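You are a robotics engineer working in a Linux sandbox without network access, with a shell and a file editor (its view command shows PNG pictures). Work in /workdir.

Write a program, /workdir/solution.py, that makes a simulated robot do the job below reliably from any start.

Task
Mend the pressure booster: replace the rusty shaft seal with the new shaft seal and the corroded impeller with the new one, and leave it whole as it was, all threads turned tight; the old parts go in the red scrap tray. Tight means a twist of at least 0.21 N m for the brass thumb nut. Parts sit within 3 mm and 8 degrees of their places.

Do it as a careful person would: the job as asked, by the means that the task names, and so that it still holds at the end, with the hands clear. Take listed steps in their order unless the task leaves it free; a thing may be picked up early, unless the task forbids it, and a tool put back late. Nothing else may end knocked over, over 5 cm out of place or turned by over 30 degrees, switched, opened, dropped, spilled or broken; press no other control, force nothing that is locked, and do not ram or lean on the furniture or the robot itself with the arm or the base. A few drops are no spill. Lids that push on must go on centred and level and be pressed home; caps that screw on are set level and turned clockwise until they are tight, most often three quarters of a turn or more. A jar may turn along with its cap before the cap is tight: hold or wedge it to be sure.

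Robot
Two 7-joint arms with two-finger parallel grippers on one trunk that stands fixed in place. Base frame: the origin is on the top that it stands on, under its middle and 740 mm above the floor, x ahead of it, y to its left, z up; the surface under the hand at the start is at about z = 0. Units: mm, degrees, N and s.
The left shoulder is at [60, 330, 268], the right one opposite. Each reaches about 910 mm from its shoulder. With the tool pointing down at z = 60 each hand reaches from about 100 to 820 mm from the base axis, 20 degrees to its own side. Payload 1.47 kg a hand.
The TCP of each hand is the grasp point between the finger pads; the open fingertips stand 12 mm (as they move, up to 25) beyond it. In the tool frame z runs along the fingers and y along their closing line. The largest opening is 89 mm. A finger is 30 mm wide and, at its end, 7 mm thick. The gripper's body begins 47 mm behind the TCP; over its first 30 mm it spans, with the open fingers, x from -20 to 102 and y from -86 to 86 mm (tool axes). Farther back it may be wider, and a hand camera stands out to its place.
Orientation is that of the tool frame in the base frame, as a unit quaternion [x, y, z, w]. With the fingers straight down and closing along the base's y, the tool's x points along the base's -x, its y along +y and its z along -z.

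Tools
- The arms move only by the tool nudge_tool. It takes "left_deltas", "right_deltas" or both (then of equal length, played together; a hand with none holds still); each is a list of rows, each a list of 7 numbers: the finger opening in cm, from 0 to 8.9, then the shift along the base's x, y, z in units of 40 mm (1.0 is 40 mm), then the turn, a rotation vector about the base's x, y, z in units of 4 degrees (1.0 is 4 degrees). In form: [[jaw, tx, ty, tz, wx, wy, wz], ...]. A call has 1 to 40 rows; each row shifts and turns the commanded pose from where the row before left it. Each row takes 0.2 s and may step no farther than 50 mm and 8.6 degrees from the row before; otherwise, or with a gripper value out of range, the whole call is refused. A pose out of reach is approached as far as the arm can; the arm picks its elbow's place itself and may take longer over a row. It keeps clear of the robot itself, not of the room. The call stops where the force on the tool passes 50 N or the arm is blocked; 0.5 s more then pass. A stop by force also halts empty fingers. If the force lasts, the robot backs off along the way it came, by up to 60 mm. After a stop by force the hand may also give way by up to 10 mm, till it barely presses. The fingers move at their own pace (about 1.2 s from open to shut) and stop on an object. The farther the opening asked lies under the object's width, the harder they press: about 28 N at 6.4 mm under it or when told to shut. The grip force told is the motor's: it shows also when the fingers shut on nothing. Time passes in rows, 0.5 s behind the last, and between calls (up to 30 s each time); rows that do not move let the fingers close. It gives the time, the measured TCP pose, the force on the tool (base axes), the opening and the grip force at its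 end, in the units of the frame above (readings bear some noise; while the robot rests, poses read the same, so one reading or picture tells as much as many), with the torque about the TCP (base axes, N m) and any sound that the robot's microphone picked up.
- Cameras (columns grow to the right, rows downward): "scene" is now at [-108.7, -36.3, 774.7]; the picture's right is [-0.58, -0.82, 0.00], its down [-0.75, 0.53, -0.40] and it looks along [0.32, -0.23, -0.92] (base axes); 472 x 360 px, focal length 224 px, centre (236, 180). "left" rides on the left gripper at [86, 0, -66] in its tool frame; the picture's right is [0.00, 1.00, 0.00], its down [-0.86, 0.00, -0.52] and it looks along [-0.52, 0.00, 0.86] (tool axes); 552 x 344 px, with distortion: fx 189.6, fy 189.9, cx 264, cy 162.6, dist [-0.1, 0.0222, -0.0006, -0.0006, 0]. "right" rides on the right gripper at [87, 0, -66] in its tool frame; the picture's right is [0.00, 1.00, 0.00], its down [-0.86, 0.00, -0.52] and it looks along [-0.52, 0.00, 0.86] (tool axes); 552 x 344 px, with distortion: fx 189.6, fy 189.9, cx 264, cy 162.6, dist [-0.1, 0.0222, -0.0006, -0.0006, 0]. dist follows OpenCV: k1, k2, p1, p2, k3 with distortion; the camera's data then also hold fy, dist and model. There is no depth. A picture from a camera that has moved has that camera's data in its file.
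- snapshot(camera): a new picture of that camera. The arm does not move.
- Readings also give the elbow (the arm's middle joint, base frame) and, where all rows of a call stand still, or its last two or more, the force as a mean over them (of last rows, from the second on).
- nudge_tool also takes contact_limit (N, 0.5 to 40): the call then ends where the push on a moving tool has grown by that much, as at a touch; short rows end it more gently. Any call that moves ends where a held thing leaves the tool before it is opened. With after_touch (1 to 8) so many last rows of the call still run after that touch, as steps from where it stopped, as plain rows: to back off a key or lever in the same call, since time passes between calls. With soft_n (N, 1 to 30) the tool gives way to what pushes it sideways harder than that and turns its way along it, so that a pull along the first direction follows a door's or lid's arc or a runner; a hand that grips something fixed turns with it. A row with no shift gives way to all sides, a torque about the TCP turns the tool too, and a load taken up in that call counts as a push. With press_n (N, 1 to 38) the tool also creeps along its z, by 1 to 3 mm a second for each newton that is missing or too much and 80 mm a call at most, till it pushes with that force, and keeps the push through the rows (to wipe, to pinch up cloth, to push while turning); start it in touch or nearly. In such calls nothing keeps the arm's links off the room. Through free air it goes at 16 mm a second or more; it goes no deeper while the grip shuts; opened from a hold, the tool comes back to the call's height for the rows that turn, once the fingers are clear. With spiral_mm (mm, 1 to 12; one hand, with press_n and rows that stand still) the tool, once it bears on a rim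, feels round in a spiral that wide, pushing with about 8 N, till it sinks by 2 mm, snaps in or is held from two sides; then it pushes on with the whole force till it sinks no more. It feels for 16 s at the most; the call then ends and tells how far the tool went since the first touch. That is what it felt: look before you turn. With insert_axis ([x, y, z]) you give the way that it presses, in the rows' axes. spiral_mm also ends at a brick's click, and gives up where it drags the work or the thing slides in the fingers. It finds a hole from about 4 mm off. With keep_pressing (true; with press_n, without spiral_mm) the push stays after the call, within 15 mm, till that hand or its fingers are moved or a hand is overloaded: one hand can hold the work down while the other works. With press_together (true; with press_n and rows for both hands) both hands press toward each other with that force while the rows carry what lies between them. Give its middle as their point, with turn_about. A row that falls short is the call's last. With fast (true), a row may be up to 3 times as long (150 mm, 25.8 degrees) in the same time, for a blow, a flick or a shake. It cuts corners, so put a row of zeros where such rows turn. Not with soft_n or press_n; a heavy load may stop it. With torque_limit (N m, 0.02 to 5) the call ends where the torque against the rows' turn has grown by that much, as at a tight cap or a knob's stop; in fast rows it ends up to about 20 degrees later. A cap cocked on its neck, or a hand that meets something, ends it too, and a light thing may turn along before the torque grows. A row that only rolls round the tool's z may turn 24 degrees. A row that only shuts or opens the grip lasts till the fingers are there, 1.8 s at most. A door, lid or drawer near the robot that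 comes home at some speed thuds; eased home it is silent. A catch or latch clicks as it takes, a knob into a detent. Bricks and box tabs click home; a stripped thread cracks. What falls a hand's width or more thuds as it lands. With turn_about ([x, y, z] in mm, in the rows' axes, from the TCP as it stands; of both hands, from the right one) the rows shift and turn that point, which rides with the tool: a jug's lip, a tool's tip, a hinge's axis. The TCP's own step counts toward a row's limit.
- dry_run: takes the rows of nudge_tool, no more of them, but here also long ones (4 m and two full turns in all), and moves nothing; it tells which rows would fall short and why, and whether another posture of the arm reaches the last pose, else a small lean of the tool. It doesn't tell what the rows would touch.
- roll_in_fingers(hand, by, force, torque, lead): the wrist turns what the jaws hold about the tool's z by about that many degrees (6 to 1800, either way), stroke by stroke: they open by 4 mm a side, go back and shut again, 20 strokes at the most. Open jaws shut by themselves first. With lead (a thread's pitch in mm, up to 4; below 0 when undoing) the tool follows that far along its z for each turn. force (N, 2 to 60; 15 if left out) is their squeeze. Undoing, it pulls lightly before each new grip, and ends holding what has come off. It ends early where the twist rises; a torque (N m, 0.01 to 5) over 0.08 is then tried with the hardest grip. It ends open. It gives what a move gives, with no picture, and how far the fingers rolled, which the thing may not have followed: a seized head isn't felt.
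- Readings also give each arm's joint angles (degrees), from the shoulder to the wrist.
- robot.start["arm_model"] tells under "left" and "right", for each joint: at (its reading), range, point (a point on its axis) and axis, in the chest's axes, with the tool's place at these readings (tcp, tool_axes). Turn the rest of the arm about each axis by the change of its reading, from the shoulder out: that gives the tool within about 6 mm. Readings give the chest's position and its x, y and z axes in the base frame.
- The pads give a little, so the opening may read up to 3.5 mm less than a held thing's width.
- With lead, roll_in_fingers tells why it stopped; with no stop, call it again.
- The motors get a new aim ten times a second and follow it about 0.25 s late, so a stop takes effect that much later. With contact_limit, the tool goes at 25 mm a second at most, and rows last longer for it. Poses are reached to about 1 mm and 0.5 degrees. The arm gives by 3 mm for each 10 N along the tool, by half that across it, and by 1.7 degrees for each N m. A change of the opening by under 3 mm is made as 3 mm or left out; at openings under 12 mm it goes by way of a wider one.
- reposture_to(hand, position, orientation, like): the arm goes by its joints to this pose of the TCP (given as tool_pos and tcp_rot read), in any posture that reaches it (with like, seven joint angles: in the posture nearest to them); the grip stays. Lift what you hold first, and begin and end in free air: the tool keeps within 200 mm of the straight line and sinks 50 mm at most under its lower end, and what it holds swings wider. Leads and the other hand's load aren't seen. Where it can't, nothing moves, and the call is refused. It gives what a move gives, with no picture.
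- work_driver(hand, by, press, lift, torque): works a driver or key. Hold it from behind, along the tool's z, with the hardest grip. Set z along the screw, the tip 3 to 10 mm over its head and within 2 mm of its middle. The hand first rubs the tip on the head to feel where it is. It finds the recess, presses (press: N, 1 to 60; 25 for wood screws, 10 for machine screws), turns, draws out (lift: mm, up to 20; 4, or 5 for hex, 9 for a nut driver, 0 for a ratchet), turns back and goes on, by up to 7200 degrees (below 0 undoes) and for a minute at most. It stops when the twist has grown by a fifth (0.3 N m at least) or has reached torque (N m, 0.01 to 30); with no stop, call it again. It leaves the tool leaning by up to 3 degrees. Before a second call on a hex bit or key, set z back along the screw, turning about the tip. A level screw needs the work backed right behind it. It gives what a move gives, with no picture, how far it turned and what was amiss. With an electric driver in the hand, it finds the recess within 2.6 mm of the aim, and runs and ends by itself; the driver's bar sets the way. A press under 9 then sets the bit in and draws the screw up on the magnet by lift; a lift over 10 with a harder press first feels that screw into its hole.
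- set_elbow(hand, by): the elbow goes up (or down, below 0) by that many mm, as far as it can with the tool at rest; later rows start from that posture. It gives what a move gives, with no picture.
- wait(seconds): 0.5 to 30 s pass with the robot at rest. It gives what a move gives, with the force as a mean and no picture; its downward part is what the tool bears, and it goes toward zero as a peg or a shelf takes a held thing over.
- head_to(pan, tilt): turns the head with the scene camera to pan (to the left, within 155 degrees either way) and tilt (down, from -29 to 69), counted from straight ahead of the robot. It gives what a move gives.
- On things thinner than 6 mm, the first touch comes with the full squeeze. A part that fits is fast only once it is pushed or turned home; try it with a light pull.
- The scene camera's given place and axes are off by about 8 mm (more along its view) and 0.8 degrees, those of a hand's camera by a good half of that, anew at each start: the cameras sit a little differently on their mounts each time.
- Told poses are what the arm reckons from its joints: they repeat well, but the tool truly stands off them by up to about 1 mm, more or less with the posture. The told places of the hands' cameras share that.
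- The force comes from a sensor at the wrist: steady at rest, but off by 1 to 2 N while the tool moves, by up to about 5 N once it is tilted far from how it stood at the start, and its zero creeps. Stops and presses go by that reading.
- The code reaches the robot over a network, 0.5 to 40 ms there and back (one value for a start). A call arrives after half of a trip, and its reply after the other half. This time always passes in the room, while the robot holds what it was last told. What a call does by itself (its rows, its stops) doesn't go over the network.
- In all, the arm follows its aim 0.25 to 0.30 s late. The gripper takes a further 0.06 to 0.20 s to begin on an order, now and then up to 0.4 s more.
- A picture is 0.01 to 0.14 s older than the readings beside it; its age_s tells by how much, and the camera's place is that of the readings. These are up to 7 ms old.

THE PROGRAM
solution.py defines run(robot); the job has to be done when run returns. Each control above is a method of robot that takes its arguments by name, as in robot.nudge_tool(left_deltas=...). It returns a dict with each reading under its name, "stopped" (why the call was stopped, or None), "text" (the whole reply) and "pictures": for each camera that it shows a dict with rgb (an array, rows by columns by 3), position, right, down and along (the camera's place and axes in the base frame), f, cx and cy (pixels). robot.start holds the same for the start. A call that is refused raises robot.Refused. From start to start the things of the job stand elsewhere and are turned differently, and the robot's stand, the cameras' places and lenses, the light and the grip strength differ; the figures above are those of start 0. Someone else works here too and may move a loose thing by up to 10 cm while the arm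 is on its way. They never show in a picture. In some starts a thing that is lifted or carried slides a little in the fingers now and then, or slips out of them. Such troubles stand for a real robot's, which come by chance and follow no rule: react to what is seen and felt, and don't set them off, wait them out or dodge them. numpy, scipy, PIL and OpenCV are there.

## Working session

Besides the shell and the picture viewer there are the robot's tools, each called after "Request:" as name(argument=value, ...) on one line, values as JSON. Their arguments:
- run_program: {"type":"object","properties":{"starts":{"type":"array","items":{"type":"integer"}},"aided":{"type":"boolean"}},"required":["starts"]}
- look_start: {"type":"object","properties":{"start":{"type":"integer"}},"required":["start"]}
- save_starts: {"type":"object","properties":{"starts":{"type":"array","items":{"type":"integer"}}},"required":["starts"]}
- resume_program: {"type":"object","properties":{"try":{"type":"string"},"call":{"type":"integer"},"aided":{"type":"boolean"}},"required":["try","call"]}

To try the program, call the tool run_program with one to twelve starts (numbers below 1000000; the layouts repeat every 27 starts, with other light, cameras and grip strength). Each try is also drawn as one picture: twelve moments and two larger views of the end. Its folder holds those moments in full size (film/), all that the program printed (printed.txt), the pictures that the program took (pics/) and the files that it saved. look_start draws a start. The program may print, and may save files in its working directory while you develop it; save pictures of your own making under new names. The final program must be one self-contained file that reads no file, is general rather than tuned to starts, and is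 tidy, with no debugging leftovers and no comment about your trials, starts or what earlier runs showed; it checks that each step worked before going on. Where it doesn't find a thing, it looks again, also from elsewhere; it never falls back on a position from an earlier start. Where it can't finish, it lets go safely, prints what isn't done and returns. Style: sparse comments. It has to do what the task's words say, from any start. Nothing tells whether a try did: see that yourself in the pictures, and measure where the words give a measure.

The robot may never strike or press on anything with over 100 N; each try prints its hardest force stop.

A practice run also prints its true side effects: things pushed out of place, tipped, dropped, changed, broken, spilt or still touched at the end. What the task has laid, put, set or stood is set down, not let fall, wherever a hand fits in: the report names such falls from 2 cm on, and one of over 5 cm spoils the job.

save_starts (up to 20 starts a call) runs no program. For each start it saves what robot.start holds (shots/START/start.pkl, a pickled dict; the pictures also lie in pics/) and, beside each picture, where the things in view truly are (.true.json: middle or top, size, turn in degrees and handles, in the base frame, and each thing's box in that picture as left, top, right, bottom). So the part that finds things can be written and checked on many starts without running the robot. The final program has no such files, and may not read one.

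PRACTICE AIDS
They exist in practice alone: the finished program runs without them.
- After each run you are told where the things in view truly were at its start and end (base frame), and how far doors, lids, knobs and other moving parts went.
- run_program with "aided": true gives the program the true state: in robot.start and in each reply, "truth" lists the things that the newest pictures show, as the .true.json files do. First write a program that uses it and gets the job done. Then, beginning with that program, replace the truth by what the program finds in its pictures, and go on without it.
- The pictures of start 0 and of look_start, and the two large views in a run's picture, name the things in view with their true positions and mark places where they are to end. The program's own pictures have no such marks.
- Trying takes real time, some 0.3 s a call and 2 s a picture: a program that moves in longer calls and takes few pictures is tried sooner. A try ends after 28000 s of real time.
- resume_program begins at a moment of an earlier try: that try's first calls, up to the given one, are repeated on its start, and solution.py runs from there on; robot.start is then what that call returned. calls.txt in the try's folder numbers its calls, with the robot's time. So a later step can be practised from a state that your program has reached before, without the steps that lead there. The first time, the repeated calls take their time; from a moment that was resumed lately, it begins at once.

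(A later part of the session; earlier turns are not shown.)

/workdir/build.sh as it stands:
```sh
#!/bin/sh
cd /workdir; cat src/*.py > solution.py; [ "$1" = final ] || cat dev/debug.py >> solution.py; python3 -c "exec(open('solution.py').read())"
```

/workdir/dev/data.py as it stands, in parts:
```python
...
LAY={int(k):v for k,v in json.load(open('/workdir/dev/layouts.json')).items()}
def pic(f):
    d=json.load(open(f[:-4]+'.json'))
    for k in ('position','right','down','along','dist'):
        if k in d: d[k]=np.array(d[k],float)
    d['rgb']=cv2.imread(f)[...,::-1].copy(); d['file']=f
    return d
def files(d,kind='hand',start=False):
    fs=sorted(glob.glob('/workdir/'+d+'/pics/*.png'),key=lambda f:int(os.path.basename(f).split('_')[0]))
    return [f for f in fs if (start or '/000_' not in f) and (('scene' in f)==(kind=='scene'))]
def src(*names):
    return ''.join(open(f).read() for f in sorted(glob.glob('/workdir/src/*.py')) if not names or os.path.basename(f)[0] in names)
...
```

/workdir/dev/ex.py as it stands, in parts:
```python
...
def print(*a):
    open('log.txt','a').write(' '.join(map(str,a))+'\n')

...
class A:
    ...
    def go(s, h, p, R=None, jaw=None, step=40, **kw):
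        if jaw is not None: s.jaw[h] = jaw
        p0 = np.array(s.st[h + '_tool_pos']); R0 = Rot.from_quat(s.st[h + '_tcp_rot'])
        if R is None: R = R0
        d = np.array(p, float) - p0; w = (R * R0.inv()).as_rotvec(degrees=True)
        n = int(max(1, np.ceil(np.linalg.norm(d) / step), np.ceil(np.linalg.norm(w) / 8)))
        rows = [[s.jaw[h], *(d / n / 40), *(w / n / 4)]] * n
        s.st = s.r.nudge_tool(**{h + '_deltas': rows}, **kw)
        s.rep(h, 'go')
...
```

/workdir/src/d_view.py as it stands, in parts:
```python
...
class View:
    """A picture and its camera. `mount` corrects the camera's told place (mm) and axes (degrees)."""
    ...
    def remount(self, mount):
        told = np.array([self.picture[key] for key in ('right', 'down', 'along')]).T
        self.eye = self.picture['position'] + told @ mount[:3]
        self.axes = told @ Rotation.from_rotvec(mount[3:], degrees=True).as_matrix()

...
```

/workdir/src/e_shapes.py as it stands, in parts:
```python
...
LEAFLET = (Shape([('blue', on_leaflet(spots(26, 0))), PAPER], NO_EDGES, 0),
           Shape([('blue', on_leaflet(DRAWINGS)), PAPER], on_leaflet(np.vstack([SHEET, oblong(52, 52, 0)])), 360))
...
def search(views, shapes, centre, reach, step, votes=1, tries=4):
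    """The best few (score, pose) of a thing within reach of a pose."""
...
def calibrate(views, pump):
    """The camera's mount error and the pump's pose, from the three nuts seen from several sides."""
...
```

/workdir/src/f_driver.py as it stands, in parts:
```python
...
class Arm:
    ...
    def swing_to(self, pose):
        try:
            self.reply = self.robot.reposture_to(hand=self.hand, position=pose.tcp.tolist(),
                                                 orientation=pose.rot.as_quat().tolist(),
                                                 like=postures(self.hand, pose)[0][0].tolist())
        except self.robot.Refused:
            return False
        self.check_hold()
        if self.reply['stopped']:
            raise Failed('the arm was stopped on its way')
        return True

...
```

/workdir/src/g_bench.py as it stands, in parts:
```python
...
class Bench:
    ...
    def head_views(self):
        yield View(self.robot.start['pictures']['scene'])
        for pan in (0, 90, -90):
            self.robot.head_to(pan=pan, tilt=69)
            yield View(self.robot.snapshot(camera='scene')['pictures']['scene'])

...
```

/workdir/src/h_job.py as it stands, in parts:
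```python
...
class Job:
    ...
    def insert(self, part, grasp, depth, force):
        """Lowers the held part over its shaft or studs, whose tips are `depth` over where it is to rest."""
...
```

```bash
cd /workdir; head -90 runs/057_start10986/calls.txt | sed 's/nudge_tool/n/;s/reposture_to/R/;s/snapshot/S/;s/dry_run/d/;s/ s / /' | tr '\n' ';'; echo; python3 -c "print(10986%27, 16190%27)"; ls runs/057_start10986/film runs/057_start10986/pics/*.png | sed 's/.*\///' | sort -n | head -50 | tr '\n' ' '; for r in runs/*_start*; do n=${r##*start}; [ $((n%27)) = 24 ] && echo -n "$r "; done
```

```text
1 2.7 R;2 4.2 n;3 7.3 R;4 7.3 S;5 9.8 R;6 9.8 S;7 12.6 R;8 12.6 S;9 15.0 R;10 15.0 S;11 20.4 R;12 20.4 S;13 24.6 R;14 24.6 S;15 28.2 R;16 28.2 S;17 30.2 R;18 30.2 S;19 31.8 R;20 31.8 S;21 33.5 R;22 33.5 S;23 43.6 head_to;24 43.6 S;25 45.6 head_to;26 45.7 S;27 48.8 head_to;28 48.8 S;29 51.3 n;30 55.6 R;31 55.6 d;32 55.7 d;33 55.7 d;34 57.3 n;35 58.0 n;36 59.4 n;37 61.4 n;38 62.4 n;39 64.5 n;40 65.7 n;41 70.8 n;42 77.6 n;43 84.6 n;44 91.6 n;45 98.3 n;46 105.3 n;47 112.3 n;48 119.1 n;49 126.0 n;50 127.8 n;51 129.7 n;52 132.3 n;53 133.4 n;54 135.8 R;55 135.8 d;56 135.8 S;57 137.8 n;58 140.2 n;59 142.4 n;60 143.6 n;61 146.5 n;62 147.9 n;63 149.6 R;64 149.6 d;65 149.6 d;66 149.6 d;67 151.2 n;68 152.1 n;69 153.4 n;70 155.4 n;71 156.6 n;72 158.9 n;73 160.3 n;74 162.4 n;75 163.2 n;76 170.9 n;77 171.7 n;78 174.1 R;79 174.1 d;80 174.1 d;81 174.2 d;82 175.7 n;83 177.1 n;84 179.1 n;85 180.0 n;86 182.4 n;87 183.6 n;88 185.6 n;89 186.4 n;90 194.2 n;
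24 17
 000_left.png 000_right.png 000_scene.png 00_0s.png film: 01_44s.png 02_85s.png 03_126s.png 04_206s.png 005_right.png 05_292s.png 06_457s.png 007_right.png 07_639s.png 08_794s.png 09_929s.png 010_right.png 10_1148s.png 11_1329s.png 012_right.png 015_right.png 017_right.png 020_right.png 022_right.png 024_right.png 027_right.png 030_scene.png 032_scene.png 034_scene.png 074_right.png 163_right.png 201_right.png 221_right.png 240_right.png 243_right.png 249_right.png 262_right.png 265_right.png 271_right.png 278_right.png 283_right.png 285_right.png 287_right.png 289_right.png 294_right.png 299_right.png 305_right.png 311_right.png 316_right.png runs/022_start51 runs/025_start78 runs/026_start78 runs/027_start105 runs/028_start78 runs/036_start24 runs/040_start186 runs/043_start240 runs/057_start10986 
```

View /workdir/runs/057_start10986/film.png

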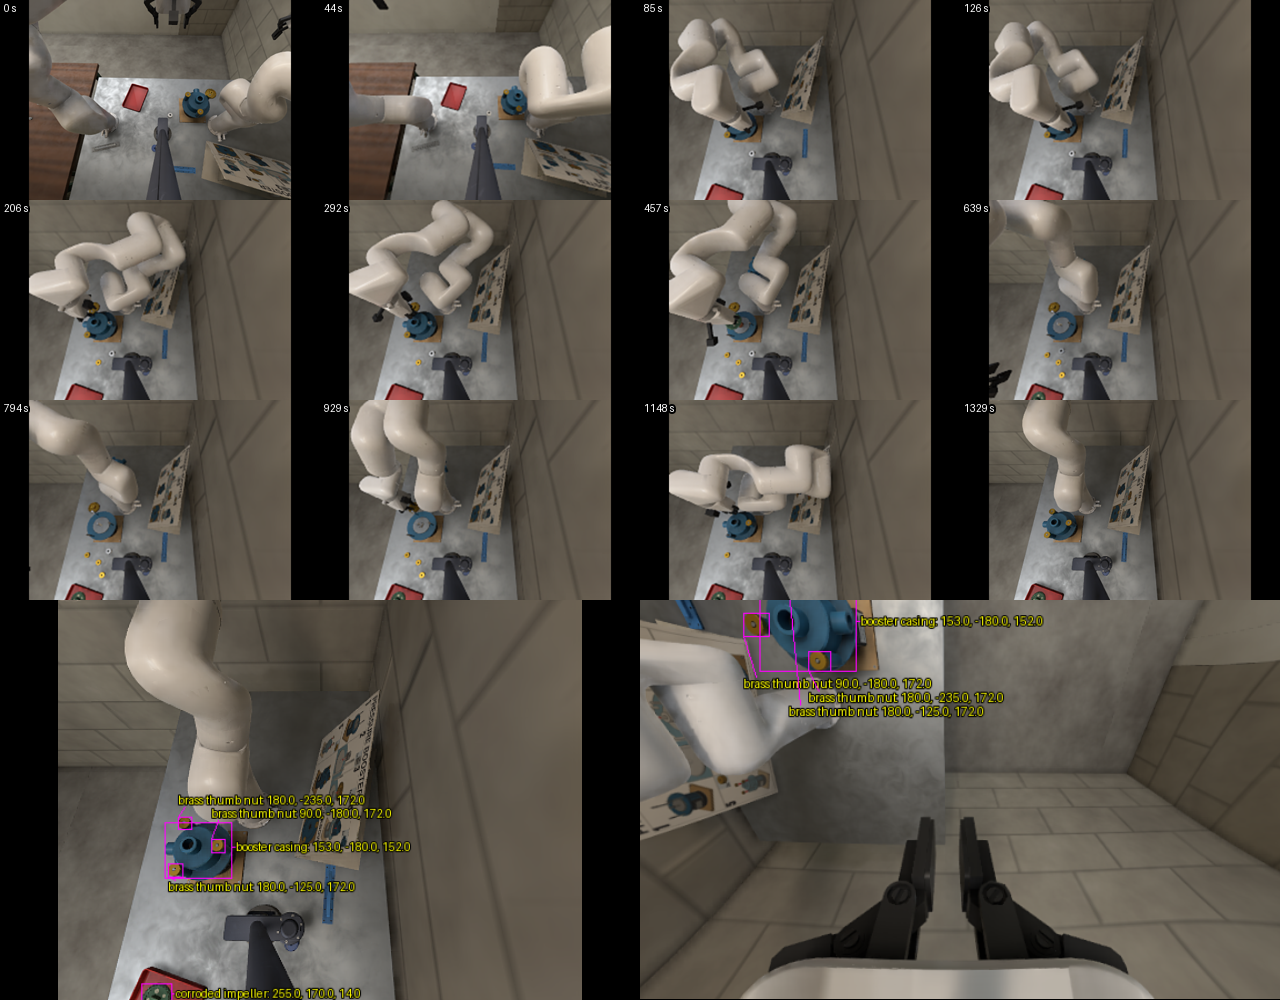

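```bash
cd /workdir; cp solution.py keep_057_solution.py; sed -n 90,135p runs/057_start10986/calls.txt | sed 's/nudge_tool/n/;s/reposture_to/R/;s/snapshot/S/;s/dry_run/d/;s/ s / /' | tr '\n' ';'; echo; sed -n '1,7p;45,200p' src/c_room.py; cat src/e_shapes.py; cat > solution.py <<'E'
def run(robot):
    print('\n'.join(l for l in robot.start['text'].split('\n') if not l.startswith(('left', 'chest'))))
    robot.snapshot(camera='scene')
E
```

```text
90 194.2 n;91 194.9 n;92 197.3 R;93 197.3 d;94 197.3 d;95 197.3 d;96 198.9 n;97 199.7 n;98 201.1 n;99 202.8 n;100 204.0 n;101 206.2 n;102 207.3 n;103 209.4 n;104 210.2 n;105 218.0 n;106 218.7 n;107 221.2 R;108 221.2 d;109 221.2 d;110 221.2 d;111 222.8 n;112 224.2 n;113 226.1 n;114 227.3 n;115 229.5 n;116 230.4 n;117 236.0 n;118 242.6 n;119 249.5 n;120 256.5 n;121 263.1 n;122 269.8 n;123 276.4 n;124 283.0 n;125 289.7 n;126 291.5 n;127 293.4 n;128 296.0 n;129 297.2 n;130 299.9 R;131 299.9 d;132 299.9 S;133 301.9 n;134 304.3 n;135 306.2 n;
TRAVEL_Z = 350.0
LEAFLET_SLOPE = np.array([np.sin(np.radians(30)), 0, np.cos(np.radians(30))])
STUDS = 62 * direction(np.array([0, 117, -117]))  # the pump's x runs from its axis away from its side outlet
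WORK_ZONE = np.array([[-700, -675], [455, 675]])
SET_DOWN_ZONE = np.array([[-140, -600], [390, 600]])



def span(low, high):
    return np.linspace(low, high, int((high - low) / 8) + 2)


def drum(centre, radius, low, high):
    rim = direction(span(0, 7 * radius) * 360 / (7 * radius))
    return np.vstack([at_height(centre + radius * rim, z) for z in span(low, high)]
                     + [at_height(centre + r * rim, high) for r in span(0, radius)])


def sphere(centre, radius):
    z = np.linspace(-1, 1, int(radius ** 2 / 15))
    return centre + radius * at_height(np.sqrt(1 - z * z)[:, None] * direction(137.5 * np.arange(len(z))), z)


def block(low, high):
    return grid(*map(span, low, high)).reshape(-1, 3)


class Room:
    """What the working arm has to keep clear of, as clouds of points."""

    def __init__(self, hand, pump, other_arm):
        self.hand, self.pump, self.shunned = hand, pump, []
        mast = drum((0, 0), 36, 100, 700)
        mast[:, 0] += 6 - 0.264 * mast[:, 2]
        self.tall = [mast, drum((-170, 0), 120, 700, 850)]
        self.tall += [sphere(centre, radius + 22) for centre, radius in zip(other_arm[0][0], other_arm[1])]
        self.fixed = self.tall + [drum((0, 0), 48, 0, 50), block((-105, -26, 90), (81, 26, 112))]
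        for x, y in map(foot, SIDE):
            self.fixed += [drum((x, y), 66, 0, 320), block((x - 100, y - 25, 10), (x - 50, y + 25, 60))]
        flange = drum((0, 0), 75, 104, 112)
        body = [block((-80, -80, 10), (80, 80, 10)), drum((0, 0), 60, 10, 95), flange[length(flange[:, :2]) > 60]]
        self.fixed.append(placed(np.vstack(body + [drum(stud, 3, 112, 180) for stud in STUDS]), pump))

    def inside(self, zone, points):
        local = turned(points[..., :2] - self.pump[:2], -self.pump[3])
        return np.minimum(local - zone[0], zone[1] - local).min(-1)

    def nearest(self, points, others):
        tree = cKDTree(np.vstack([*self.fixed, *others]), balanced_tree=False, compact_nodes=False)
        return tree.query(points, distance_upper_bound=90)[0]

    def hides(self, point, poses, others):
        """Whether something stands between a point and the hand's camera in each pose."""
        eyes = poses.tcp + poses.rot.apply(CAMERA)
        return self.nearest(np.linspace(point, eyes, 40)[3:], others).min(0) < 9

    def gaps(self, q, reached, opening, others=()):
        """The least room round the arm in each posture; below zero where it is not reached."""
        centres, radii = balls(self.hand, q, opening)
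        things = self.nearest(centres, others)
        things[:, :len(LINK_BALLS[1])] = np.inf  # the shoulder sits on the arm's own foot
        fingers = radii <= 17  # only they may come near the bench and the walls
        bench, walls = np.where(fingers, np.inf, centres[..., 2]), self.inside(WORK_ZONE, centres) + 37 * fingers
        room = (np.min([walls, things, bench], 0) - radii).min(1)
        return np.where(reached, room, -1)

    def clearance(self, poses, opening, others, lift=0):
        """The least room on the way down to each of these poses."""
        clear = poses.raised(lift)
        way = [poses] + [clear.backed_to(np.minimum(clear.point[..., 2] + rise, TRAVEL_Z))
                         for rise in (12, 30, 55, 85, 130, 200, 400)]
        angles = np.tile(np.reshape(np.broadcast_arrays(*poses[1:]), (3, -1)), len(way))
        q, reached = postures(self.hand, Pose(np.vstack([p.point for p in way]), *angles))
        room = self.gaps(q, reached, opening, others).reshape(len(way), -1).min(0)
        return np.where(np.any([poses.is_like(pose) for pose in self.shunned], 0), -1, room)

    def turning_room(self, pose, headings, leans, opening, others=()):
        """The room that is left once the hand has turned on the spot from a pose to each of these attitudes."""
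        start = postures(self.hand, pose)[0]
        return self.gaps(*postures(self.hand, Pose(pose.point, headings, leans), start), opening, others)

    def swing_is_free(self, start, end, load):
        """Whether the straight way between two postures keeps well clear of all, or as clear as its ends do."""
        way, tall = np.linspace(start, end, 40), cKDTree(np.vstack(self.tall))
        centres, radii = balls(self.hand, way, 89)
        things = tall.query(centres, distance_upper_bound=200)[0]
        room = (np.minimum(things, self.inside(WORK_ZONE, centres) + 25) - radii)[:, len(LINK_BALLS[1]):]
        if load:  # it also stays over the bench
            middle = link_frames(self.hand, way)[1] - (PINCH + load.kind.tips) * UP
            room = np.c_[room, tall.query(middle)[0] - load.kind.radius, self.inside(SET_DOWN_ZONE, middle) + 20]
        return (room > np.minimum(room[[0, -1]].min(0) - 8, 50)).all()

    def awkwardness(self, poses, opening, others, lift=0):
        room = self.clearance(poses, opening, others, lift)
        wrist = np.abs(wrap(poses.heading - bearing(poses.point[:, :2] - foot(self.hand))))
        cost = np.maximum(0, 25 - room) ** 2 / 10 + np.abs(poses.lean) + np.maximum(wrist / 30, wrist - 130)
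        return np.where(room > 0, cost, np.inf)


# A shape has coloured spots and edges; it looks the same again after `period` degrees, or at any turn with 0.
Shape = namedtuple('Shape', 'spots edges period')


def spots(radius, z, centre=(0, 0), n=8):
    return ring(radius, z, centre, n)[:, 0]


def arch(radius, x):
    """Edge pieces along the upper half of a rim of a nut or seal that lies on its side, its top toward x."""
    return np.roll(ring(radius, x)[:11], 1, -1) + 13.5 * UP


def lying_shape(colour, rims):
    inner = np.vstack([arch(radius - 3, 0.8 * x)[::2, 0] for radius, x in rims])
    return Shape([(colour, inner)], np.vstack([arch(*rim) for rim in rims]), 360)


def impeller_shapes(colour):
    """Its rough and fine shapes, and its shape upside down."""
    disc = [(colour, np.vstack([spots(30, 8, n=12), spots(18, 8)])), ('not ' + colour, spots(44, 4, n=12))]
    back, bore = [(tint, at_height(points, 20)) for tint, points in disc], oblong(4.9, 3.6, 20)
    upright = Shape(disc, ring(35.5, 3), 0), Shape(disc, np.vstack([oblong(10, 10, 20), bore]), 180)
    return upright, Shape(back, np.vstack([ring(35.5, 20), bore]), 180)


def on_leaflet(points):
    """From places on the sheet, counted from the middle of its big top view, to the leaflet's frame."""
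    return points[..., :1] * LEAFLET_SLOPE + points[..., 1:2] * [0, 1, 0] + 56 * UP


SEAL_SEAT, IMPELLER_SEAT, CASING_SEAT, NUT_SEAT = 117, 139, 112, 164  # heights of the parts' undersides
SHAFT_TOP, STUD_TOP, PITCH, THREAD = 157, 180, 1.25, 7.5
TRAY_SIZE, TRAY_FLOOR = (85, 60), 4
NO_EDGES = np.zeros((1, 2, 3))
NUT = [Shape([('brass', spots(9, 15))], np.vstack([ring(13.3, 15), ring(3.7, 15, n=12)]), 0)]
SEAL = [Shape([('dark', spots(2, 22, n=4)), ('steel', spots(10, 22))], np.vstack([ring(13.7, 22), ring(5.1, 22)]), 0)]
RUSTY_SEAL = [Shape([('rust', spots(10, 22))], SEAL[0].edges, 0)]
SEAL_RIMS = (13.7, -11), (13.7, -6), (12.5, 0), (13.7, 5), (13.7, 11)
LYING_SEAL, LYING_RUSTY_SEAL = lying_shape('steel', SEAL_RIMS), lying_shape('rust', SEAL_RIMS)
LYING_NUT = lying_shape('brass', [(13.3, 5), (13.3, -5), (7.3, -10)])
PIPE = np.vstack([ring(12.5, 80), ring(19.5, 80)])
DOME = [('bluish', np.vstack([spots(16, 80), spots(42, 52, n=12)]))]
BOSSES = np.vstack([ring(r, 52, stud, 10) for stud in STUDS for r in (4.2, 10.5)])
OUTLET = [('bluish', grid([-60, -70], [-6, 6], [36]).reshape(-1, 3))]
CASING = Shape(DOME, PIPE, 0), Shape(DOME + OUTLET, np.vstack([PIPE, BOSSES]), 360)
TRAY = (Shape([('red', np.vstack([spots(45, 6), spots(70, 16, n=24), spots(90, 16, n=24)]))], NO_EDGES, 0),
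        Shape([('red', oblong(76, 51, 16)[:, 0]), ('not red', oblong(99, 74, 16)[:, 0])], oblong(*TRAY_SIZE, 28), 180))
SHEET = oblong(150, 210, 0, 8) + [86, 126, 0]
DRAWINGS = np.vstack([spots(26, 0)] + [spots(12, 0, centre, 4) for centre in ((32, 150), (158, 274), (156, -24))])
PAPER = 'not blue', on_leaflet(spots(62, 0))
LEAFLET = (Shape([('blue', on_leaflet(spots(26, 0))), PAPER], NO_EDGES, 0),
           Shape([('blue', on_leaflet(DRAWINGS)), PAPER], on_leaflet(np.vstack([SHEET, oblong(52, 52, 0)])), 360))


def likeness(views, shape, poses, votes=1):
    """Colour and edge match, up to 2, of the shape at each pose: the mean of its `votes` best views."""
    if len(poses) > 2000:
        return np.concatenate([likeness(views, shape, half, votes) for half in np.array_split(poses, 2)])
    edges, scores = placed(shape.edges, poses), []
    patches = [(colour, placed(points, poses)) for colour, points in shape.spots]
    for view in views:
        tint = np.prod([view.read(view.colour(colour), points).mean(-1) for colour, points in patches], 0)
        scores.append(tint + np.minimum(1, 2 * tint) * agreement(view, edges))
    return np.sort(scores, 0)[-votes:].mean(0)


def search(views, shapes, centre, reach, step, votes=1, tries=4):
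    """The best few (score, pose) of a thing within reach of a pose."""
    rough, fine = shapes[0], shapes[-1]
    poses = around(centre * [1, 1, 1, 0], reach, step)
    colour, points = rough.spots[0]
    probes = placed(points[::len(points) // 2], poses)
    poses = poses[sum(view.read(view.colour(colour), probes).max(1) > 0.25 for view in views) >= votes]
    scores, found = likeness(views, rough, poses, votes), []
    while len(poses) and len(found) < tries:
        peak = poses[scores.argmax()]
        near = around(peak, 1.5 * step, step / 2, np.arange(0, fine.period or 1, 3))
        near = around(near[likeness(views, fine, near, votes).argmax()], step / 2, step / 4, (-1, 0, 1))
        fit = likeness(views, fine, near, votes)
        found.append((fit.max(), near[fit.argmax()]))
        far = length(poses - peak) > 25
        poses, scores = poses[far], scores[far]
    return found


def match(views, shape, places):
    """The best (score, pose) of a shape, turned any way, at about one of these places."""
    votes = min(len(views), 3)
    poses = (places[:, None] + around(0, 0, 1, np.arange(0, shape.period or 1, 10))).reshape(-1, 4)
    poses = around(poses[likeness(views, shape, poses, votes).argmax()], 1.5, 0.5, np.arange(-6, 7, 2))
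    fit = likeness(views, shape, poses, 2)
    return fit.max(), poses[fit.argmax()]


def match_propped(views, capsized, place):
    """The best (score, pose) of an impeller that is propped up near a place; its level diameter runs along y."""
    span, middle, fits = np.arange(-20, 21, 5), 20 * UP, []
    places = place + grid(span, span, span + 10, [0]).reshape(-1, 4)
    for tilt in Rotation.from_euler('y', [[25], [42], [60]], degrees=True).as_matrix():
        patches = [(colour, (points - middle) @ tilt + middle) for colour, points in capsized.spots]
        fits.append(match(views, Shape(patches, ring(35.5, 0) @ tilt + middle, 360), places))
    return max(fits, key=lambda fit: fit[0])


def nut_is_inverted(view, pose):
    """Its top is plain; its underside has a collar."""
    return np.median(view.read(view.slope, placed(spots(8, 15, n=24), pose))) > 0.085


def seal_is_inverted(view, pose):
    """Its lower rim is evenly light; its upper one is of steel and mirrors the dark fingers."""
    facing = 13.5 * direction(bearing(view.eye - pose[:3]) + np.arange(-55, 56, 5)) + pose[:2]
    lower, upper = (view.read(view.level.mean(2), at_height(facing, pose[2] + z)) for z in (2, 19))
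    return lower.mean() - 2 * lower.std() < upper.mean() - 2 * upper.std()


def sight_pump(view):
    """Roughly where the pump stands in a head picture: a blue dome with brass round it."""
    poses = grid(np.arange(-200, 600, 6), np.arange(-600, 600, 6), [0], [0]).reshape(-1, 4)
    blue = view.read(view.colour('blue'), placed(np.vstack([spots(25, 165), spots(42, 165, n=12)]), poses))
    brass = view.read(view.colour('brass'), placed(spots(62, 177, n=40), poses))
    scores = blue.mean(1) + 2 * np.minimum(brass.mean(1), 0.2)
    return poses[scores.argmax()] if scores.max() > 0.9 else None


def sight_nuts(view, pump):
    tops = np.vstack([spots(9, NUT_SEAT + 15, stud) for stud in STUDS])
    poses = around(pump, 40, 4, np.arange(0, 120, 4))
    pump = poses[view.read(view.colour('brass'), placed(tops, poses)).mean(1).argmax()]
    for stud in placed(at_height(STUDS, NUT_SEAT), pump):
        for score, pose in search([view], NUT, np.r_[stud, 0], 12, 2, tries=1):
            if score > 1.55:
                yield refined(view, NUT[0], pose)[:3] + 15 * UP


def refined(view, shape, pose):
    dx, dy, turn = snap_to_edges(view, lambda c: placed(shape.edges, pose + [c[0], c[1], 0, c[2]]), [5, 5, 5])
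    return pose + [dx, dy, 0, turn]


def calibrate(views, pump):
    """The camera's mount error and the pump's pose, from the three nuts seen from several sides."""
    seen = [(view, top, view.project(top)) for view in views for top in sight_nuts(view, pump)]
    if len(seen) < 8:
        return None
    fits = []
    for turn in bearing(seen[0][1] - pump[:3]) + np.array([0, 120, 240]):
        guess = np.r_[pump[:3], turn]
        studs = [length(placed(at_height(STUDS, top[2]), guess) - top).argmin() for _, top, _ in seen]

        def misfit(x):
            for view in views:
                view.remount(x[:6])
            tops = placed(at_height(STUDS, NUT_SEAT + 15), guess + [x[6], x[7], 0, x[8]])
            off = [view.project(tops[stud]) - pixel for (view, _, pixel), stud in zip(seen, studs)]
            return np.r_[np.ravel(off), 0.3 * x[:6] / [4, 4, 6, 0.5, 0.5, 0.5]]
        x = solve(misfit, np.zeros(9))
        fits.append((np.abs(misfit(x)).clip(0, 3).mean(), x[:6], guess + [x[6], x[7], 0, x[8]]))
    error, mount, pump = min(fits, key=lambda fit: fit[0])
    for view in views:
        view.remount(mount)
    return (mount, pump) if error < 0.6 else None


def bareness(views, cells):
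    """For each cell of the bench, the share of views that show it plain and grey."""
    plain = seen = 0
    for view in views:
        open_sight = np.ones(view.slope.shape)
        open_sight[185:, 150:380] = open_sight[260:] = 0  # the hand itself
        counts = (view.read(open_sight, cells) > 0.9) & (length(cells - view.eye) < 1.6 * view.eye[2])
        smooth = (cv2.GaussianBlur(view.slope, (0, 0), 1.5) < 0.024) & (length(view.tint) < 0.16)
        plain, seen = plain + counts * view.read(smooth & (view.rgb.mean(2) > 40), cells), seen + counts
    return ndimage.median_filter(plain / np.maximum(seen, 1), 5), seen
```

Request:
resume_program(try="057_start10986", call=74, aided=true)

```text
start 10986: the program ran to its end; ended at 162 s after 1 calls; force stops 0; side effects: pump casing is still touched; picture: runs/058_start10986/film.png
truly, at the start (base frame, mm): new shaft seal middle [113.0, -44.0, 11.0], turned 129.0 degrees; new impeller middle [271.0, -312.0, 10.0], turned -12.0 degrees; booster casing middle [153.0, -180.0, 152.0], turned 90.0 degrees; brass thumb nut middle [90.0, -180.0, 172.0], turned 90.0 degrees; brass thumb nut middle [180.0, -235.0, 172.0], turned 90.0 degrees; brass thumb nut middle [180.0, -125.0, 172.0], turned 90.0 degrees; pump scrap top [226.0, 178.0, 4.0], turned 74.0 degrees
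truly, at the end (base frame, mm): new shaft seal middle [113.0, -44.0, 11.0], turned 129.0 degrees; new impeller middle [271.0, -312.0, 10.0], turned -12.0 degrees; booster casing middle [153.0, -180.0, 152.0], turned 90.0 degrees; brass thumb nut middle [181.0, 1.0, 8.0], turned 1.0 degrees; brass thumb nut middle [180.0, -235.0, 172.0], turned 90.0 degrees; brass thumb nut middle [180.0, -125.0, 172.0], turned 90.0 degrees; pump scrap top [226.0, 178.0, 4.0], turned 74.0 degrees; booster leaflet middle [-174.0, -423.0, 133.0], turned 76.0 degrees; blue float middle [-78.0, 40.0, 21.0], turned 101.0 degrees; blue nozzle strip middle [-178.0, -100.0, 8.0], turned 87.0 degrees
t: 162.4
right_tool_pos: [178.6, -234.2, 188.9]
right_tcp_rot: [0.886, -0.463, -0.006, 0.006]
right_force: [0.0, -0.1, 0.9]
right_torque: [-0.01, -0.01, -0.01]
right_finger_gap: 36.4
right_gripper_force: 0.0
right_joint angles: [14.0, -78.1, 18.7, 169.8, 18.2, 88.8, 72.5]
right_elbow: [-212.0, -380.0, 377.0]
right joints allow a turn about the tool's z of: [50.0, -240.0]
the right upper arm leant on something, up to 52 N
head pan, tilt: [-90.0, 68.7]
hardest press of base, trunk or arm so far: 50 N
stops so far: 1
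stopped in row 4 (right hand): the arm was blocked (upper arm on something outside); the commanded pose is now the measured one
```

```bash
cd /workdir; cat dev/replay.py dev/data.py | head -70; cat dev/survey_test.py | head -40; python3 - <<'E'
import cv2,numpy as np,glob
fs=sorted(glob.glob('runs/057_start10986/pics/0[0-3]*.png'))
fs=[f for f in fs if '000_left' not in f and '000_right' not in f]
ims=[]
for f in fs:
    im=cv2.resize(cv2.imread(f),(400,260),interpolation=cv2.INTER_AREA); cv2.putText(im,f.split('/')[-1][:-4],(5,20),0,0.6,(0,255,255),2); ims.append(im)
while len(ims)%4: ims.append(0*ims[0])
cv2.imwrite('v/a.png',np.vstack([np.hstack(ims[i:i+4]) for i in range(0,len(ims),4)]))
E
```

```text
"replays a run's survey offline: j=replay('028_start69')"
import sys,time; sys.path.insert(0,'/workdir/dev')
from data import *
exec(src())
np.set_printoptions(precision=0,suppress=True,linewidth=200)
class FA:
    shortfalls=0
    def can_go(s,*a): return True
    def hover(s,p,l=0): s.last=p; return True
def replay(run):
    k=int(run.split('start')[1])%27; S=[s for s in snaps(run) if 'survey' in s['where'] and s['cam']!='scene']
    V=[View(pic(s['file'])) for s in S]; n=sum('find_pump' in s['where'] for s in S)
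    j=Job(type("R",(),{"Refused":KeyError})); b=j.bench
    def fp():
        mount,b.pump=calibrate(V[:n],np.array([*LAY[k]['pump'][:2],0,0.]))
        for v in V: v.remount(mount)
        near,far=sorted(SIDE,key=lambda h:length(foot(h)-b.pump[:2]))
        q=postures(far,Pose(at_height(foot(far)+[330,0],480),-90*SIDE[far]))[0]
        b.arm=FA(); b.arm.hand=near; b.arm.room=Room(near,b.pump,balls(far,q,89)); return V[:n]
    b.find_pump=fp; b.look_round=lambda:[V[n:]]
    b.head_views=lambda:[View(pic(f)) for f in files('runs/'+run,'scene',True)]
    b.survey(); return j
def draw(j,marks=()):
    b=j.bench; im=np.dstack([b.bare*120+40]*3).astype(np.uint8)
    im[b.distance(b.arm.room.fixed+b.loose())<5]=(0,0,200)
    im[b.arm.room.inside(SET_DOWN_ZONE,b.cells)<0,0]=255
    im=cv2.resize(im,None,fx=2,fy=2,interpolation=0)
    def px(p): return tuple(int(v) for v in ((p[:2]-b.cells[0,0,:2])*0.4)[::-1])
    for p,c,r in marks: cv2.circle(im,px(p),r,c,1)
    return im[::-1,::-1]
if __name__=='__main__':
    ims=[]
    for run in sys.argv[1:]:
        j=replay(run); b=j.bench; M=[]
        for part in b.nuts+[b.casing]:
            t=time.time(); F=b.free_spots(part); t=time.time()-t
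            print(run,part.name,'%.1fs'%t,*[f"{s[:2]}:{j.costs(part,s,TURNS,[0]).min():.0f}" for s in F])
            part.hold=0,0
            try: part.pose=j.carry(part,F)[0]; M.append((part.pose,(0,255,0),int(part.kind.radius*.4)))
            except Failed as e: print(e)
        ims.append(label(draw(j,M),run))
    tile(ims,2,'/workdir/v/a.png')
def why(room,q,ok,others,opening=40):
    if not ok.all(): return 'j'+''.join(map(str,np.flatnonzero(((q<JOINT_RANGE[0])|(q>JOINT_RANGE[1])).any(0))+1))
    c,r=balls(room.hand,q,opening); P=np.vstack(room.fixed+others); d,i=cKDTree(P).query(c); d[:,:4]=999
    A=np.array([room.inside(WORK_ZONE,c),d,np.where(r>17,c[...,2],999)])-r; k,n,m=np.unravel_index(A.argmin(),A.shape)
    return f"{A.min():.0f} {['zone',P[i[n,m]],'bench'][k]} l{n} b{m}"
import json,glob,cv2,numpy as np,os
LAY={int(k):v for k,v in json.load(open('/workdir/dev/layouts.json')).items()}
def pic(f):
    d=json.load(open(f[:-4]+'.json'))
    for k in ('position','right','down','along','dist'):
        if k in d: d[k]=np.array(d[k],float)
    d['rgb']=cv2.imread(f)[...,::-1].copy(); d['file']=f
    return d
def files(d,kind='hand',start=False):
    fs=sorted(glob.glob('/workdir/'+d+'/pics/*.png'),key=lambda f:int(os.path.basename(f).split('_')[0]))
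    return [f for f in fs if (start or '/000_' not in f) and (('scene' in f)==(kind=='scene'))]
def src(*names):
    return ''.join(open(f).read() for f in sorted(glob.glob('/workdir/src/*.py')) if not names or os.path.basename(f)[0] in names)
def tile(ims,cols,out):
    H=max(i.shape[0] for i in ims);W=max(i.shape[1] for i in ims)
    ims=[cv2.copyMakeBorder(i if i.ndim==3 else np.dstack([i]*3),0,H-i.shape[0]+2,0,W-i.shape[1]+2,0) for i in ims]
    while len(ims)%cols: ims.append(ims[0]*0)
    cv2.imwrite(out,np.vstack([np.hstack(ims[i:i+cols]) for i in range(0,len(ims),cols)]))
def label(im,t):
    im=np.ascontiguousarray(im); cv2.putText(im,str(t),(3,14),0,0.45,(0,255,255),1); return im
def snaps(pattern):
    out=[]
    for d in sorted(glob.glob('/workdir/runs/'+pattern)):
import sys; sys.path.insert(0,'/workdir/dev')
from data import *
from multiprocessing import Pool
exec(src())
def f(d):
    k=int(d.split('start')[1])%27; L=LAY[k]; out=[d[5:]]
    P=[sight_pump(View(pic(x))) for x in files(d,'scene',True)[:1]]
    if P[0] is not None and length(P[0][:2]-L['pump'][:2])>30: out.append('HEAD %s'%P[0])
    if P[0] is None: out.append('nohead')
    V=[View(pic(x)) for x in files(d)[:9]]; c=np.array([*L['pump'][:2],0,0])
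    r=calibrate(V[:4],c+[8,-8,0,0])
    if not r: return out+['NOCAL'],None
    for v in V: v.remount(r[0])
    row=[length(r[1][:2]-c[:2])]
    for key,sh in (('imp',IMPELLER),):
        F=sorted(search(V,sh,c,500,5,2),key=lambda f:-f[0]); t=np.array(L[key][:2])
        row+=[max([s for s,p in F if length(p[:2]-t)<10]+[0]),max([s for s,p in F if length(p[:2]-t)>50]+[0])]
    return out,row
D=[os.path.relpath(d,'/workdir') for d in sorted(glob.glob('/workdir/runs/02[012457]*'))]
with Pool(2) as P: R=P.map(f,D)
print([o for o,r in R if len(o)>1]); A=np.sort([r for o,r in R if r],0); np.set_printoptions(precision=2,suppress=True); print(len(A),A[:3].T,A[-4:].T)
```

View /workdir/v/a.png

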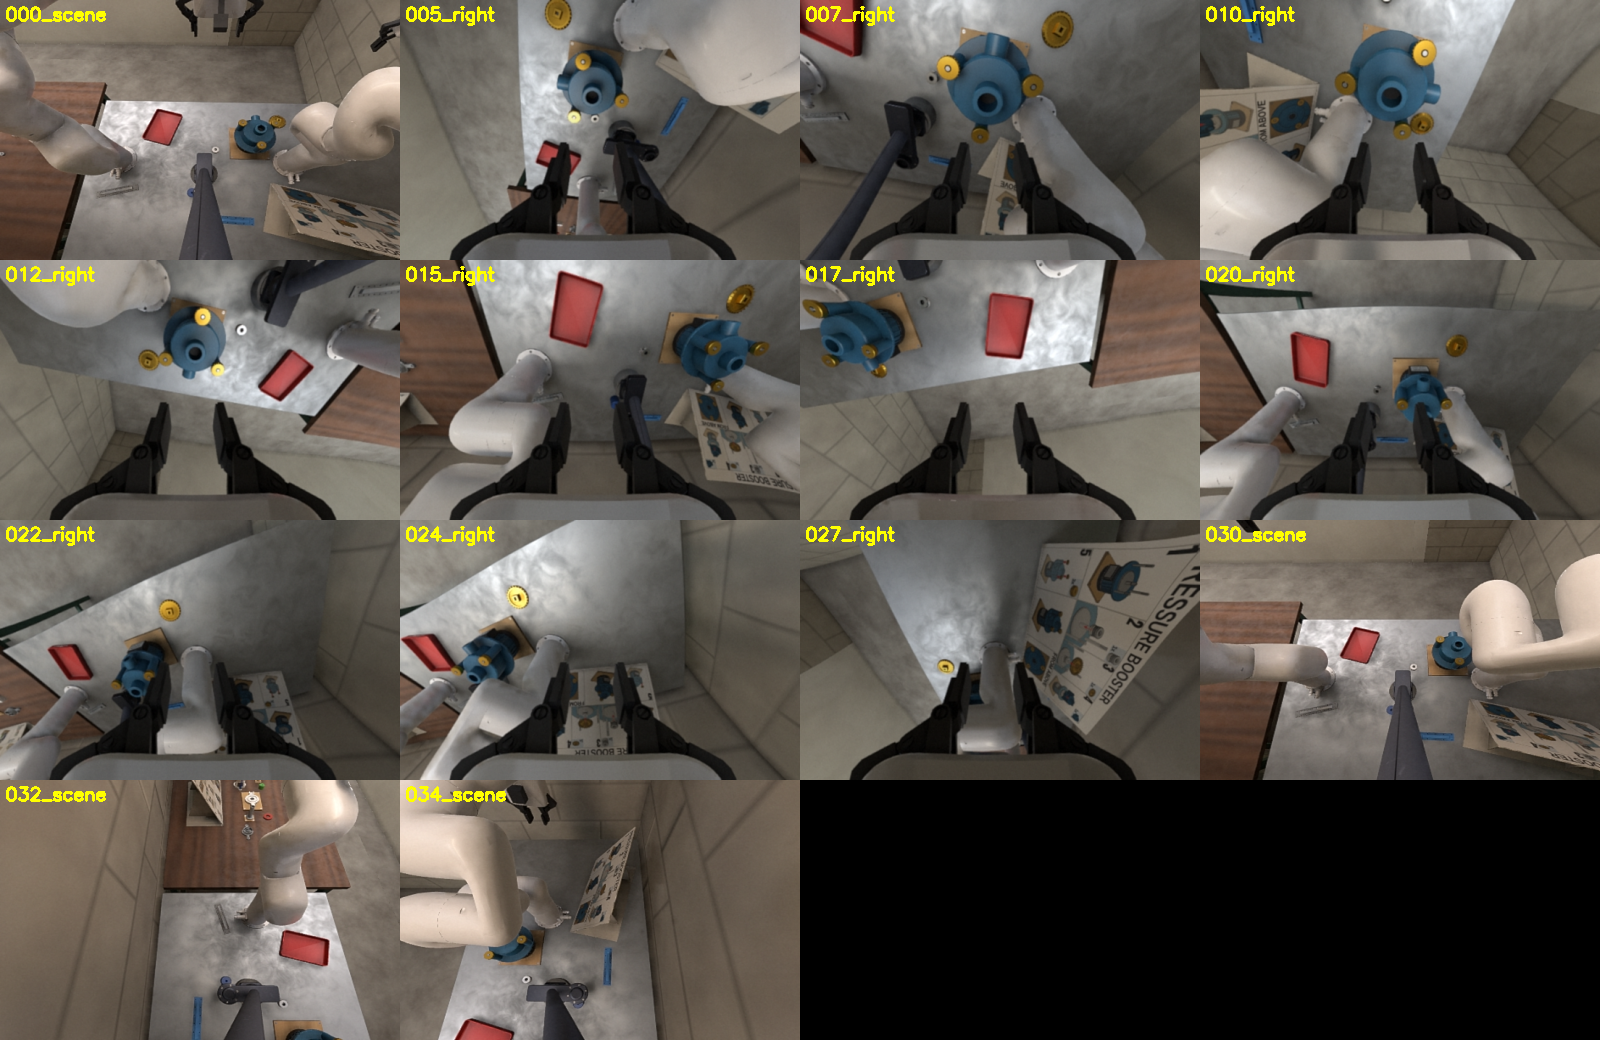

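```bash
cd /workdir; cp keep_057_solution.py solution.py; nproc; python3 -c "
import json
L=json.load(open('dev/layouts.json'))
for k,v in L.items(): print(k,v['pump'],[v[x] for x in v if 'leaf' in x],end=' | ')
print(L['24'].keys())"; cat > dev/leaf_test.py <<'E'
import sys,pickle; sys.path.insert(0,'/workdir/dev')
from data import *
from multiprocessing import Pool
exec(src())
def survey_views(d):
    k=int(d.split('start')[1])%27; c=np.array([*LAY[k]['pump'][:2],0,0.])
    calls=[l.split()[-1] for l in open('/workdir/'+d+'/calls.txt')]
    n=calls.index('dry_run'); n=calls[:n].count('snapshot')-calls[:n].count('head_to')
    V=[View(pic(x)) for x in files(d)[:n]]
    r=calibrate(V[:4],c) or calibrate(V[:7],c)
    for v in V: v.remount(r[0])
    return k,V,r[1]
def f(d):
    try: k,V,pump=survey_views(d)
    except Exception as e: return None
    F=sorted(search(V,LEAFLET,pump,500,8),key=lambda f:-f[0])
    return k,d,F
if __name__=='__main__':
    D=[os.path.relpath(d,'/workdir') for p in ('040','042','043','045','047','052','057') for d in sorted(glob.glob(f'/workdir/runs/{p}_*'))]
    with Pool(2) as P: R=[r for r in P.map(f,D) if r]
    pickle.dump(R,open('/workdir/v/leaf.pkl','wb'))
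    for k in range(27):
        print(k,*[f"{F[0][0]:.2f}{F[0][1][[0,1,3]].round().astype(int).tolist()}".replace(' ','') for kk,d,F in R if kk==k])
E
time python3 dev/leaf_test.py
```

```text
2
24 [152.0, -180.0, 180.0] [[-171.0, -433.0, 76.0]] | 10 [148.0, -120.0, 0.0] [[415.0, 143.0, -79.0]] | 8 [148.0, 80.0, 0.0] [[443.0, 337.0, -95.0]] | 21 [148.0, -120.0, 0.0] [[435.0, 139.0, -75.0]] | 16 [98.0, -170.0, 0.0] [[386.0, 64.0, -93.0]] | 25 [148.0, -120.0, 0.0] [[393.0, 152.0, -85.0]] | 26 [148.0, 80.0, 0.0] [[469.0, 327.0, -88.0]] | 14 [148.0, -120.0, 0.0] [[421.0, 157.0, -86.0]] | 15 [152.0, -80.0, 180.0] [[-152.0, -325.0, 86.0]] | 7 [98.0, -170.0, 0.0] [[377.0, 84.0, -92.0]] | 23 [148.0, 180.0, 0.0] [[470.0, 435.0, -91.0]] | 6 [148.0, -120.0, 0.0] [[328.0, 238.0, -95.0]] | 17 [148.0, 180.0, 0.0] [[451.0, 416.0, -84.0]] | 12 [98.0, -170.0, 0.0] [[427.0, 72.0, -83.0]] | 3 [102.0, 170.0, 180.0] [[-182.0, -131.0, 84.0]] | 9 [148.0, 180.0, 0.0] [[432.0, 448.0, -74.0]] | 19 [148.0, 180.0, 0.0] [[354.0, 494.0, -83.0]] | 5 [148.0, 180.0, 0.0] [[465.0, 414.0, -89.0]] | 1 [148.0, -120.0, 0.0] [[443.0, 161.0, -93.0]] | 22 [98.0, -170.0, 0.0] [[427.0, 70.0, -95.0]] | 0 [148.0, -120.0, 0.0] [[438.0, 147.0, -81.0]] | 11 [98.0, -170.0, 0.0] [[422.0, 76.0, -83.0]] | 2 [148.0, 180.0, 0.0] [[455.0, 421.0, -91.0]] | 20 [148.0, -120.0, 0.0] [[445.0, 170.0, -97.0]] | 13 [148.0, -120.0, 0.0] [[406.0, 139.0, -89.0]] | 18 [148.0, 180.0, 0.0] [[360.0, 529.0, -88.0]] | 4 [152.0, 120.0, 180.0] [[-186, -122, 86]] | dict_keys(['dir', 'pump', 'seal', 'imp', 'tray', 'leaf', 'flo', 'bs', 'gs'])
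0 1.56[393,11,8] 1.58[396,14,10] 1.55[395,12,10] 1.52[396,12,10]
1 1.50[372,41,357] 1.50[372,41,358]
2 1.67[387,299,0] 1.62[392,302,0] 1.62[389,299,-1] 1.59[384,293,0]
3 0.57[157,186,234] 0.61[-159,-177,285] 0.55[51,257,205] 0.60[-166,-179,345]
4 0.66[-122,221,-1] 0.85[-166,-163,292]
5 1.61[407,292,1] 1.62[407,297,2] 1.63[409,292,1]
6 1.59[250,119,355] 1.49[252,118,355] 1.60[252,120,355]
7 1.55[310,-46,358] 1.49[309,-39,-1] 1.51[308,-42,358]
8 1.61[371,219,355] 1.67[370,218,355] 1.64[369,220,355]
9 1.62[411,303,17] 1.56[403,306,16] 1.53[402,304,16]
10 1.58[380,10,12] 1.55[377,7,11] 1.57[376,9,11]
11 1.40[377,-60,8] 1.51[374,-55,7]
12 1.49[378,-64,8] 1.38[379,-62,7]
13 1.56[344,12,1] 1.54[344,10,1] 1.53[344,13,2] 1.57[344,12,1]
14 1.60[369,26,4] 1.57[363,26,4] 1.61[369,27,4]
15 0.73[-113,-185,303] 1.40[-82,-210,176] 0.64[-103,-189,306]
16 1.49[314,-62,358] 1.51[315,-58,357] 1.54[314,-56,358]
17 1.56[400,286,7] 1.60[404,287,6] 1.60[403,287,7]
18 1.52[304,397,3] 1.55[303,392,3] 1.53[300,403,3] 1.54[303,392,3] 1.54[298,405,3]
19 1.56[303,360,8] 1.58[305,363,8] 1.53[306,350,8]
20 1.56[366,52,353] 1.58[367,54,353]
21 1.60[409,-3,16]
22 1.50[351,-52,355] 1.52[351,-50,355] 1.50[354,-48,355]
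23 1.61[407,313,0] 1.62[404,316,0]
24 1.47[-80,-315,167] 1.49[-80,-324,167] 0.82[-142,-461,29]
25 1.57[341,25,5] 1.58[338,22,5]
26 1.51[418,206,2] 1.62[411,205,2] 1.59[414,205,3]
real	2m21.048s
user	4m15.728s
sys	0m4.416s
```

```bash
cd /workdir; cat > solution.py <<'E'
def run(robot):
    print(' | '.join(l for l in robot.start['text'].split('\n') if not l.startswith(('left', 'chest', 'head'))))
E
```

```text
(no output)
```

Request:
resume_program(try="057_start10986", call=103)

```text
start 10986: the program ran to its end; ended at 209 s after 0 calls; force stops 0; side effects: none; picture: runs/059_start10986/film.png
truly, at the start (base frame, mm): new shaft seal middle [113.0, -44.0, 11.0], turned 129.0 degrees; new impeller middle [271.0, -312.0, 10.0], turned -12.0 degrees; booster casing middle [153.0, -180.0, 152.0], turned 90.0 degrees; brass thumb nut middle [90.0, -180.0, 172.0], turned 90.0 degrees; brass thumb nut middle [180.0, -235.0, 172.0], turned 90.0 degrees; brass thumb nut middle [180.0, -125.0, 172.0], turned 90.0 degrees; pump scrap top [226.0, 178.0, 4.0], turned 74.0 degrees
truly, at the end (base frame, mm): new shaft seal middle [113.0, -44.0, 11.0], turned 129.0 degrees; new impeller middle [271.0, -312.0, 10.0], turned -12.0 degrees; booster casing middle [153.0, -180.0, 152.0], turned 90.0 degrees; brass thumb nut middle [181.0, 1.0, 8.0], turned 1.0 degrees; brass thumb nut middle [180.0, -235.0, 172.0], turned 90.0 degrees; brass thumb nut middle [180.0, -125.0, 172.0], turned 90.0 degrees; pump scrap top [226.0, 178.0, 4.0], turned 74.0 degrees; booster leaflet middle [-182.0, -393.0, 133.0], turned 75.0 degrees; blue float middle [-78.0, 40.0, 21.0], turned 101.0 degrees; blue nozzle strip middle [-174.0, -83.0, 8.0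], turned 87.0 degrees
t: 209.4 | right_tool_pos: [178.0, -234.6, 189.0] | right_tcp_rot: [0.863, -0.506, -0.009, 0.004] | right_force: [-0.4, -0.1, 0.1] | right_torque: [0.02, -0.05, 0.0] | right_finger_gap: 36.4 | right_gripper_force: 0.0 | right_joint angles: [10.4, -79.5, 20.5, 169.8, 20.6, 90.2, 74.7] | right_elbow: [-218.0, -362.0, 370.0] | right joints allow a turn about the tool's z of: [50.0, -240.0] | the right upper arm leant on something, up to 53 N | hardest press of base, trunk or arm so far: 52 N | stops so far: 3 | stopped in row 4 (right hand): the arm was blocked (upper arm on something outside); the commanded pose is now the measured one
```

```bash
cd /workdir; ./build.sh; sed -n '225,330p' runs/057_start10986/calls.txt | sed 's/nudge_tool/n/;s/reposture_to/R/;s/snapshot/S/;s/dry_run/d/;s/ s / /' | awk '{printf "%s%s%.1f ", $1,$3,$2-t; t=$2}'; echo; echo; sed -n '440,520p' runs/057_start10986/calls.txt | sed 's/nudge_tool/n/;s/reposture_to/R/;s/snapshot/S/;s/dry_run/d/;s/ s / /' | awk '{printf "%s%s%.1f ", $1,$3,$2-t; t=$2}'
```

```text
225S497.9 226n1.9 227n2.3 228n2.1 229n1.2 230n3.2 231S0.0 232n0.8 233n1.4 234R3.2 235d0.0 236n13.0 237S0.0 238n0.9 239n12.9 240R2.6 241S0.0 242R2.4 243S0.0 244R2.5 245S0.0 246R2.4 247S0.0 248R7.3 249d0.0 250n12.1 251S0.0 252n2.7 253R3.1 254d0.0 255n12.1 256S0.0 257n2.6 258R3.8 259d0.0 260n12.2 261S0.1 262n2.9 263n0.8 264R3.7 265d0.0 266n11.9 267S0.0 268n0.8 269n12.0 270R3.2 271S0.0 272R2.3 273S0.1 274R2.4 275S0.0 276R2.4 277S0.0 278R5.3 279d0.0 280n12.2 281S0.0 282n2.6 283R4.1 284d0.0 285n12.3 286S0.0 287n2.6 288R6.5 289d0.0 290n12.9 291S0.0 292n3.0 293n2.8 294R3.3 295d0.1 296d0.0 297n13.3 298n3.4 299n1.2 300n2.1 301n3.0 302R2.8 303S0.0 304R2.4 305S0.0 306R2.4 307S0.0 308R2.4 309S0.0 310R4.6 311d0.0 312n12.2 313S0.0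 314n2.6 315R3.5 316d0.0 317n12.2 318S0.0 319n2.6 320R6.2 321d0.0 322n13.0 323S0.0 324n3.2 325n1.3 326R4.4 327d0.0 328n11.9 329S0.0 330n1.0 

440d1025.9 441d0.0 442d0.0 443n0.8 444S0.0 445n1.2 446n0.8 447n3.1 448n1.2 449n1.3 450n5.8 451n7.0 452n6.7 453n7.0 454n7.0 455n6.6 456n6.5 457n6.2 458n3.8 459n3.1 460n1.2 461n1.2 462n1.1 463n1.2 464n1.2 465n1.3 466n0.8 467n1.4 468n2.7 469n1.7 470n1.6 471R1.9 472d0.0 473n12.2 474S0.0 475n1.0 476n0.7 477n1.8 478n2.1 479n1.2 480n2.2 481R1.9 482d0.0 483d0.0 484d0.0 485n0.8 486S0.0 487n1.2 488n3.3 489n1.1 490n1.4 491n5.3 492n7.0 493n6.6 494n6.7 495n7.0 496n6.8 497n6.5 498n6.2 499n3.8 500n3.9 501n1.1 502n1.2 503n1.2 504n1.1 505n1.2 506n1.2 507n1.1 508n1.0 509n1.1 510n0.8 511n1.6 512n2.9 513n1.8 514n1.5 515R2.4 516d0.0 517n13.0 518S0.0 519n1.0 520n0.8 
```

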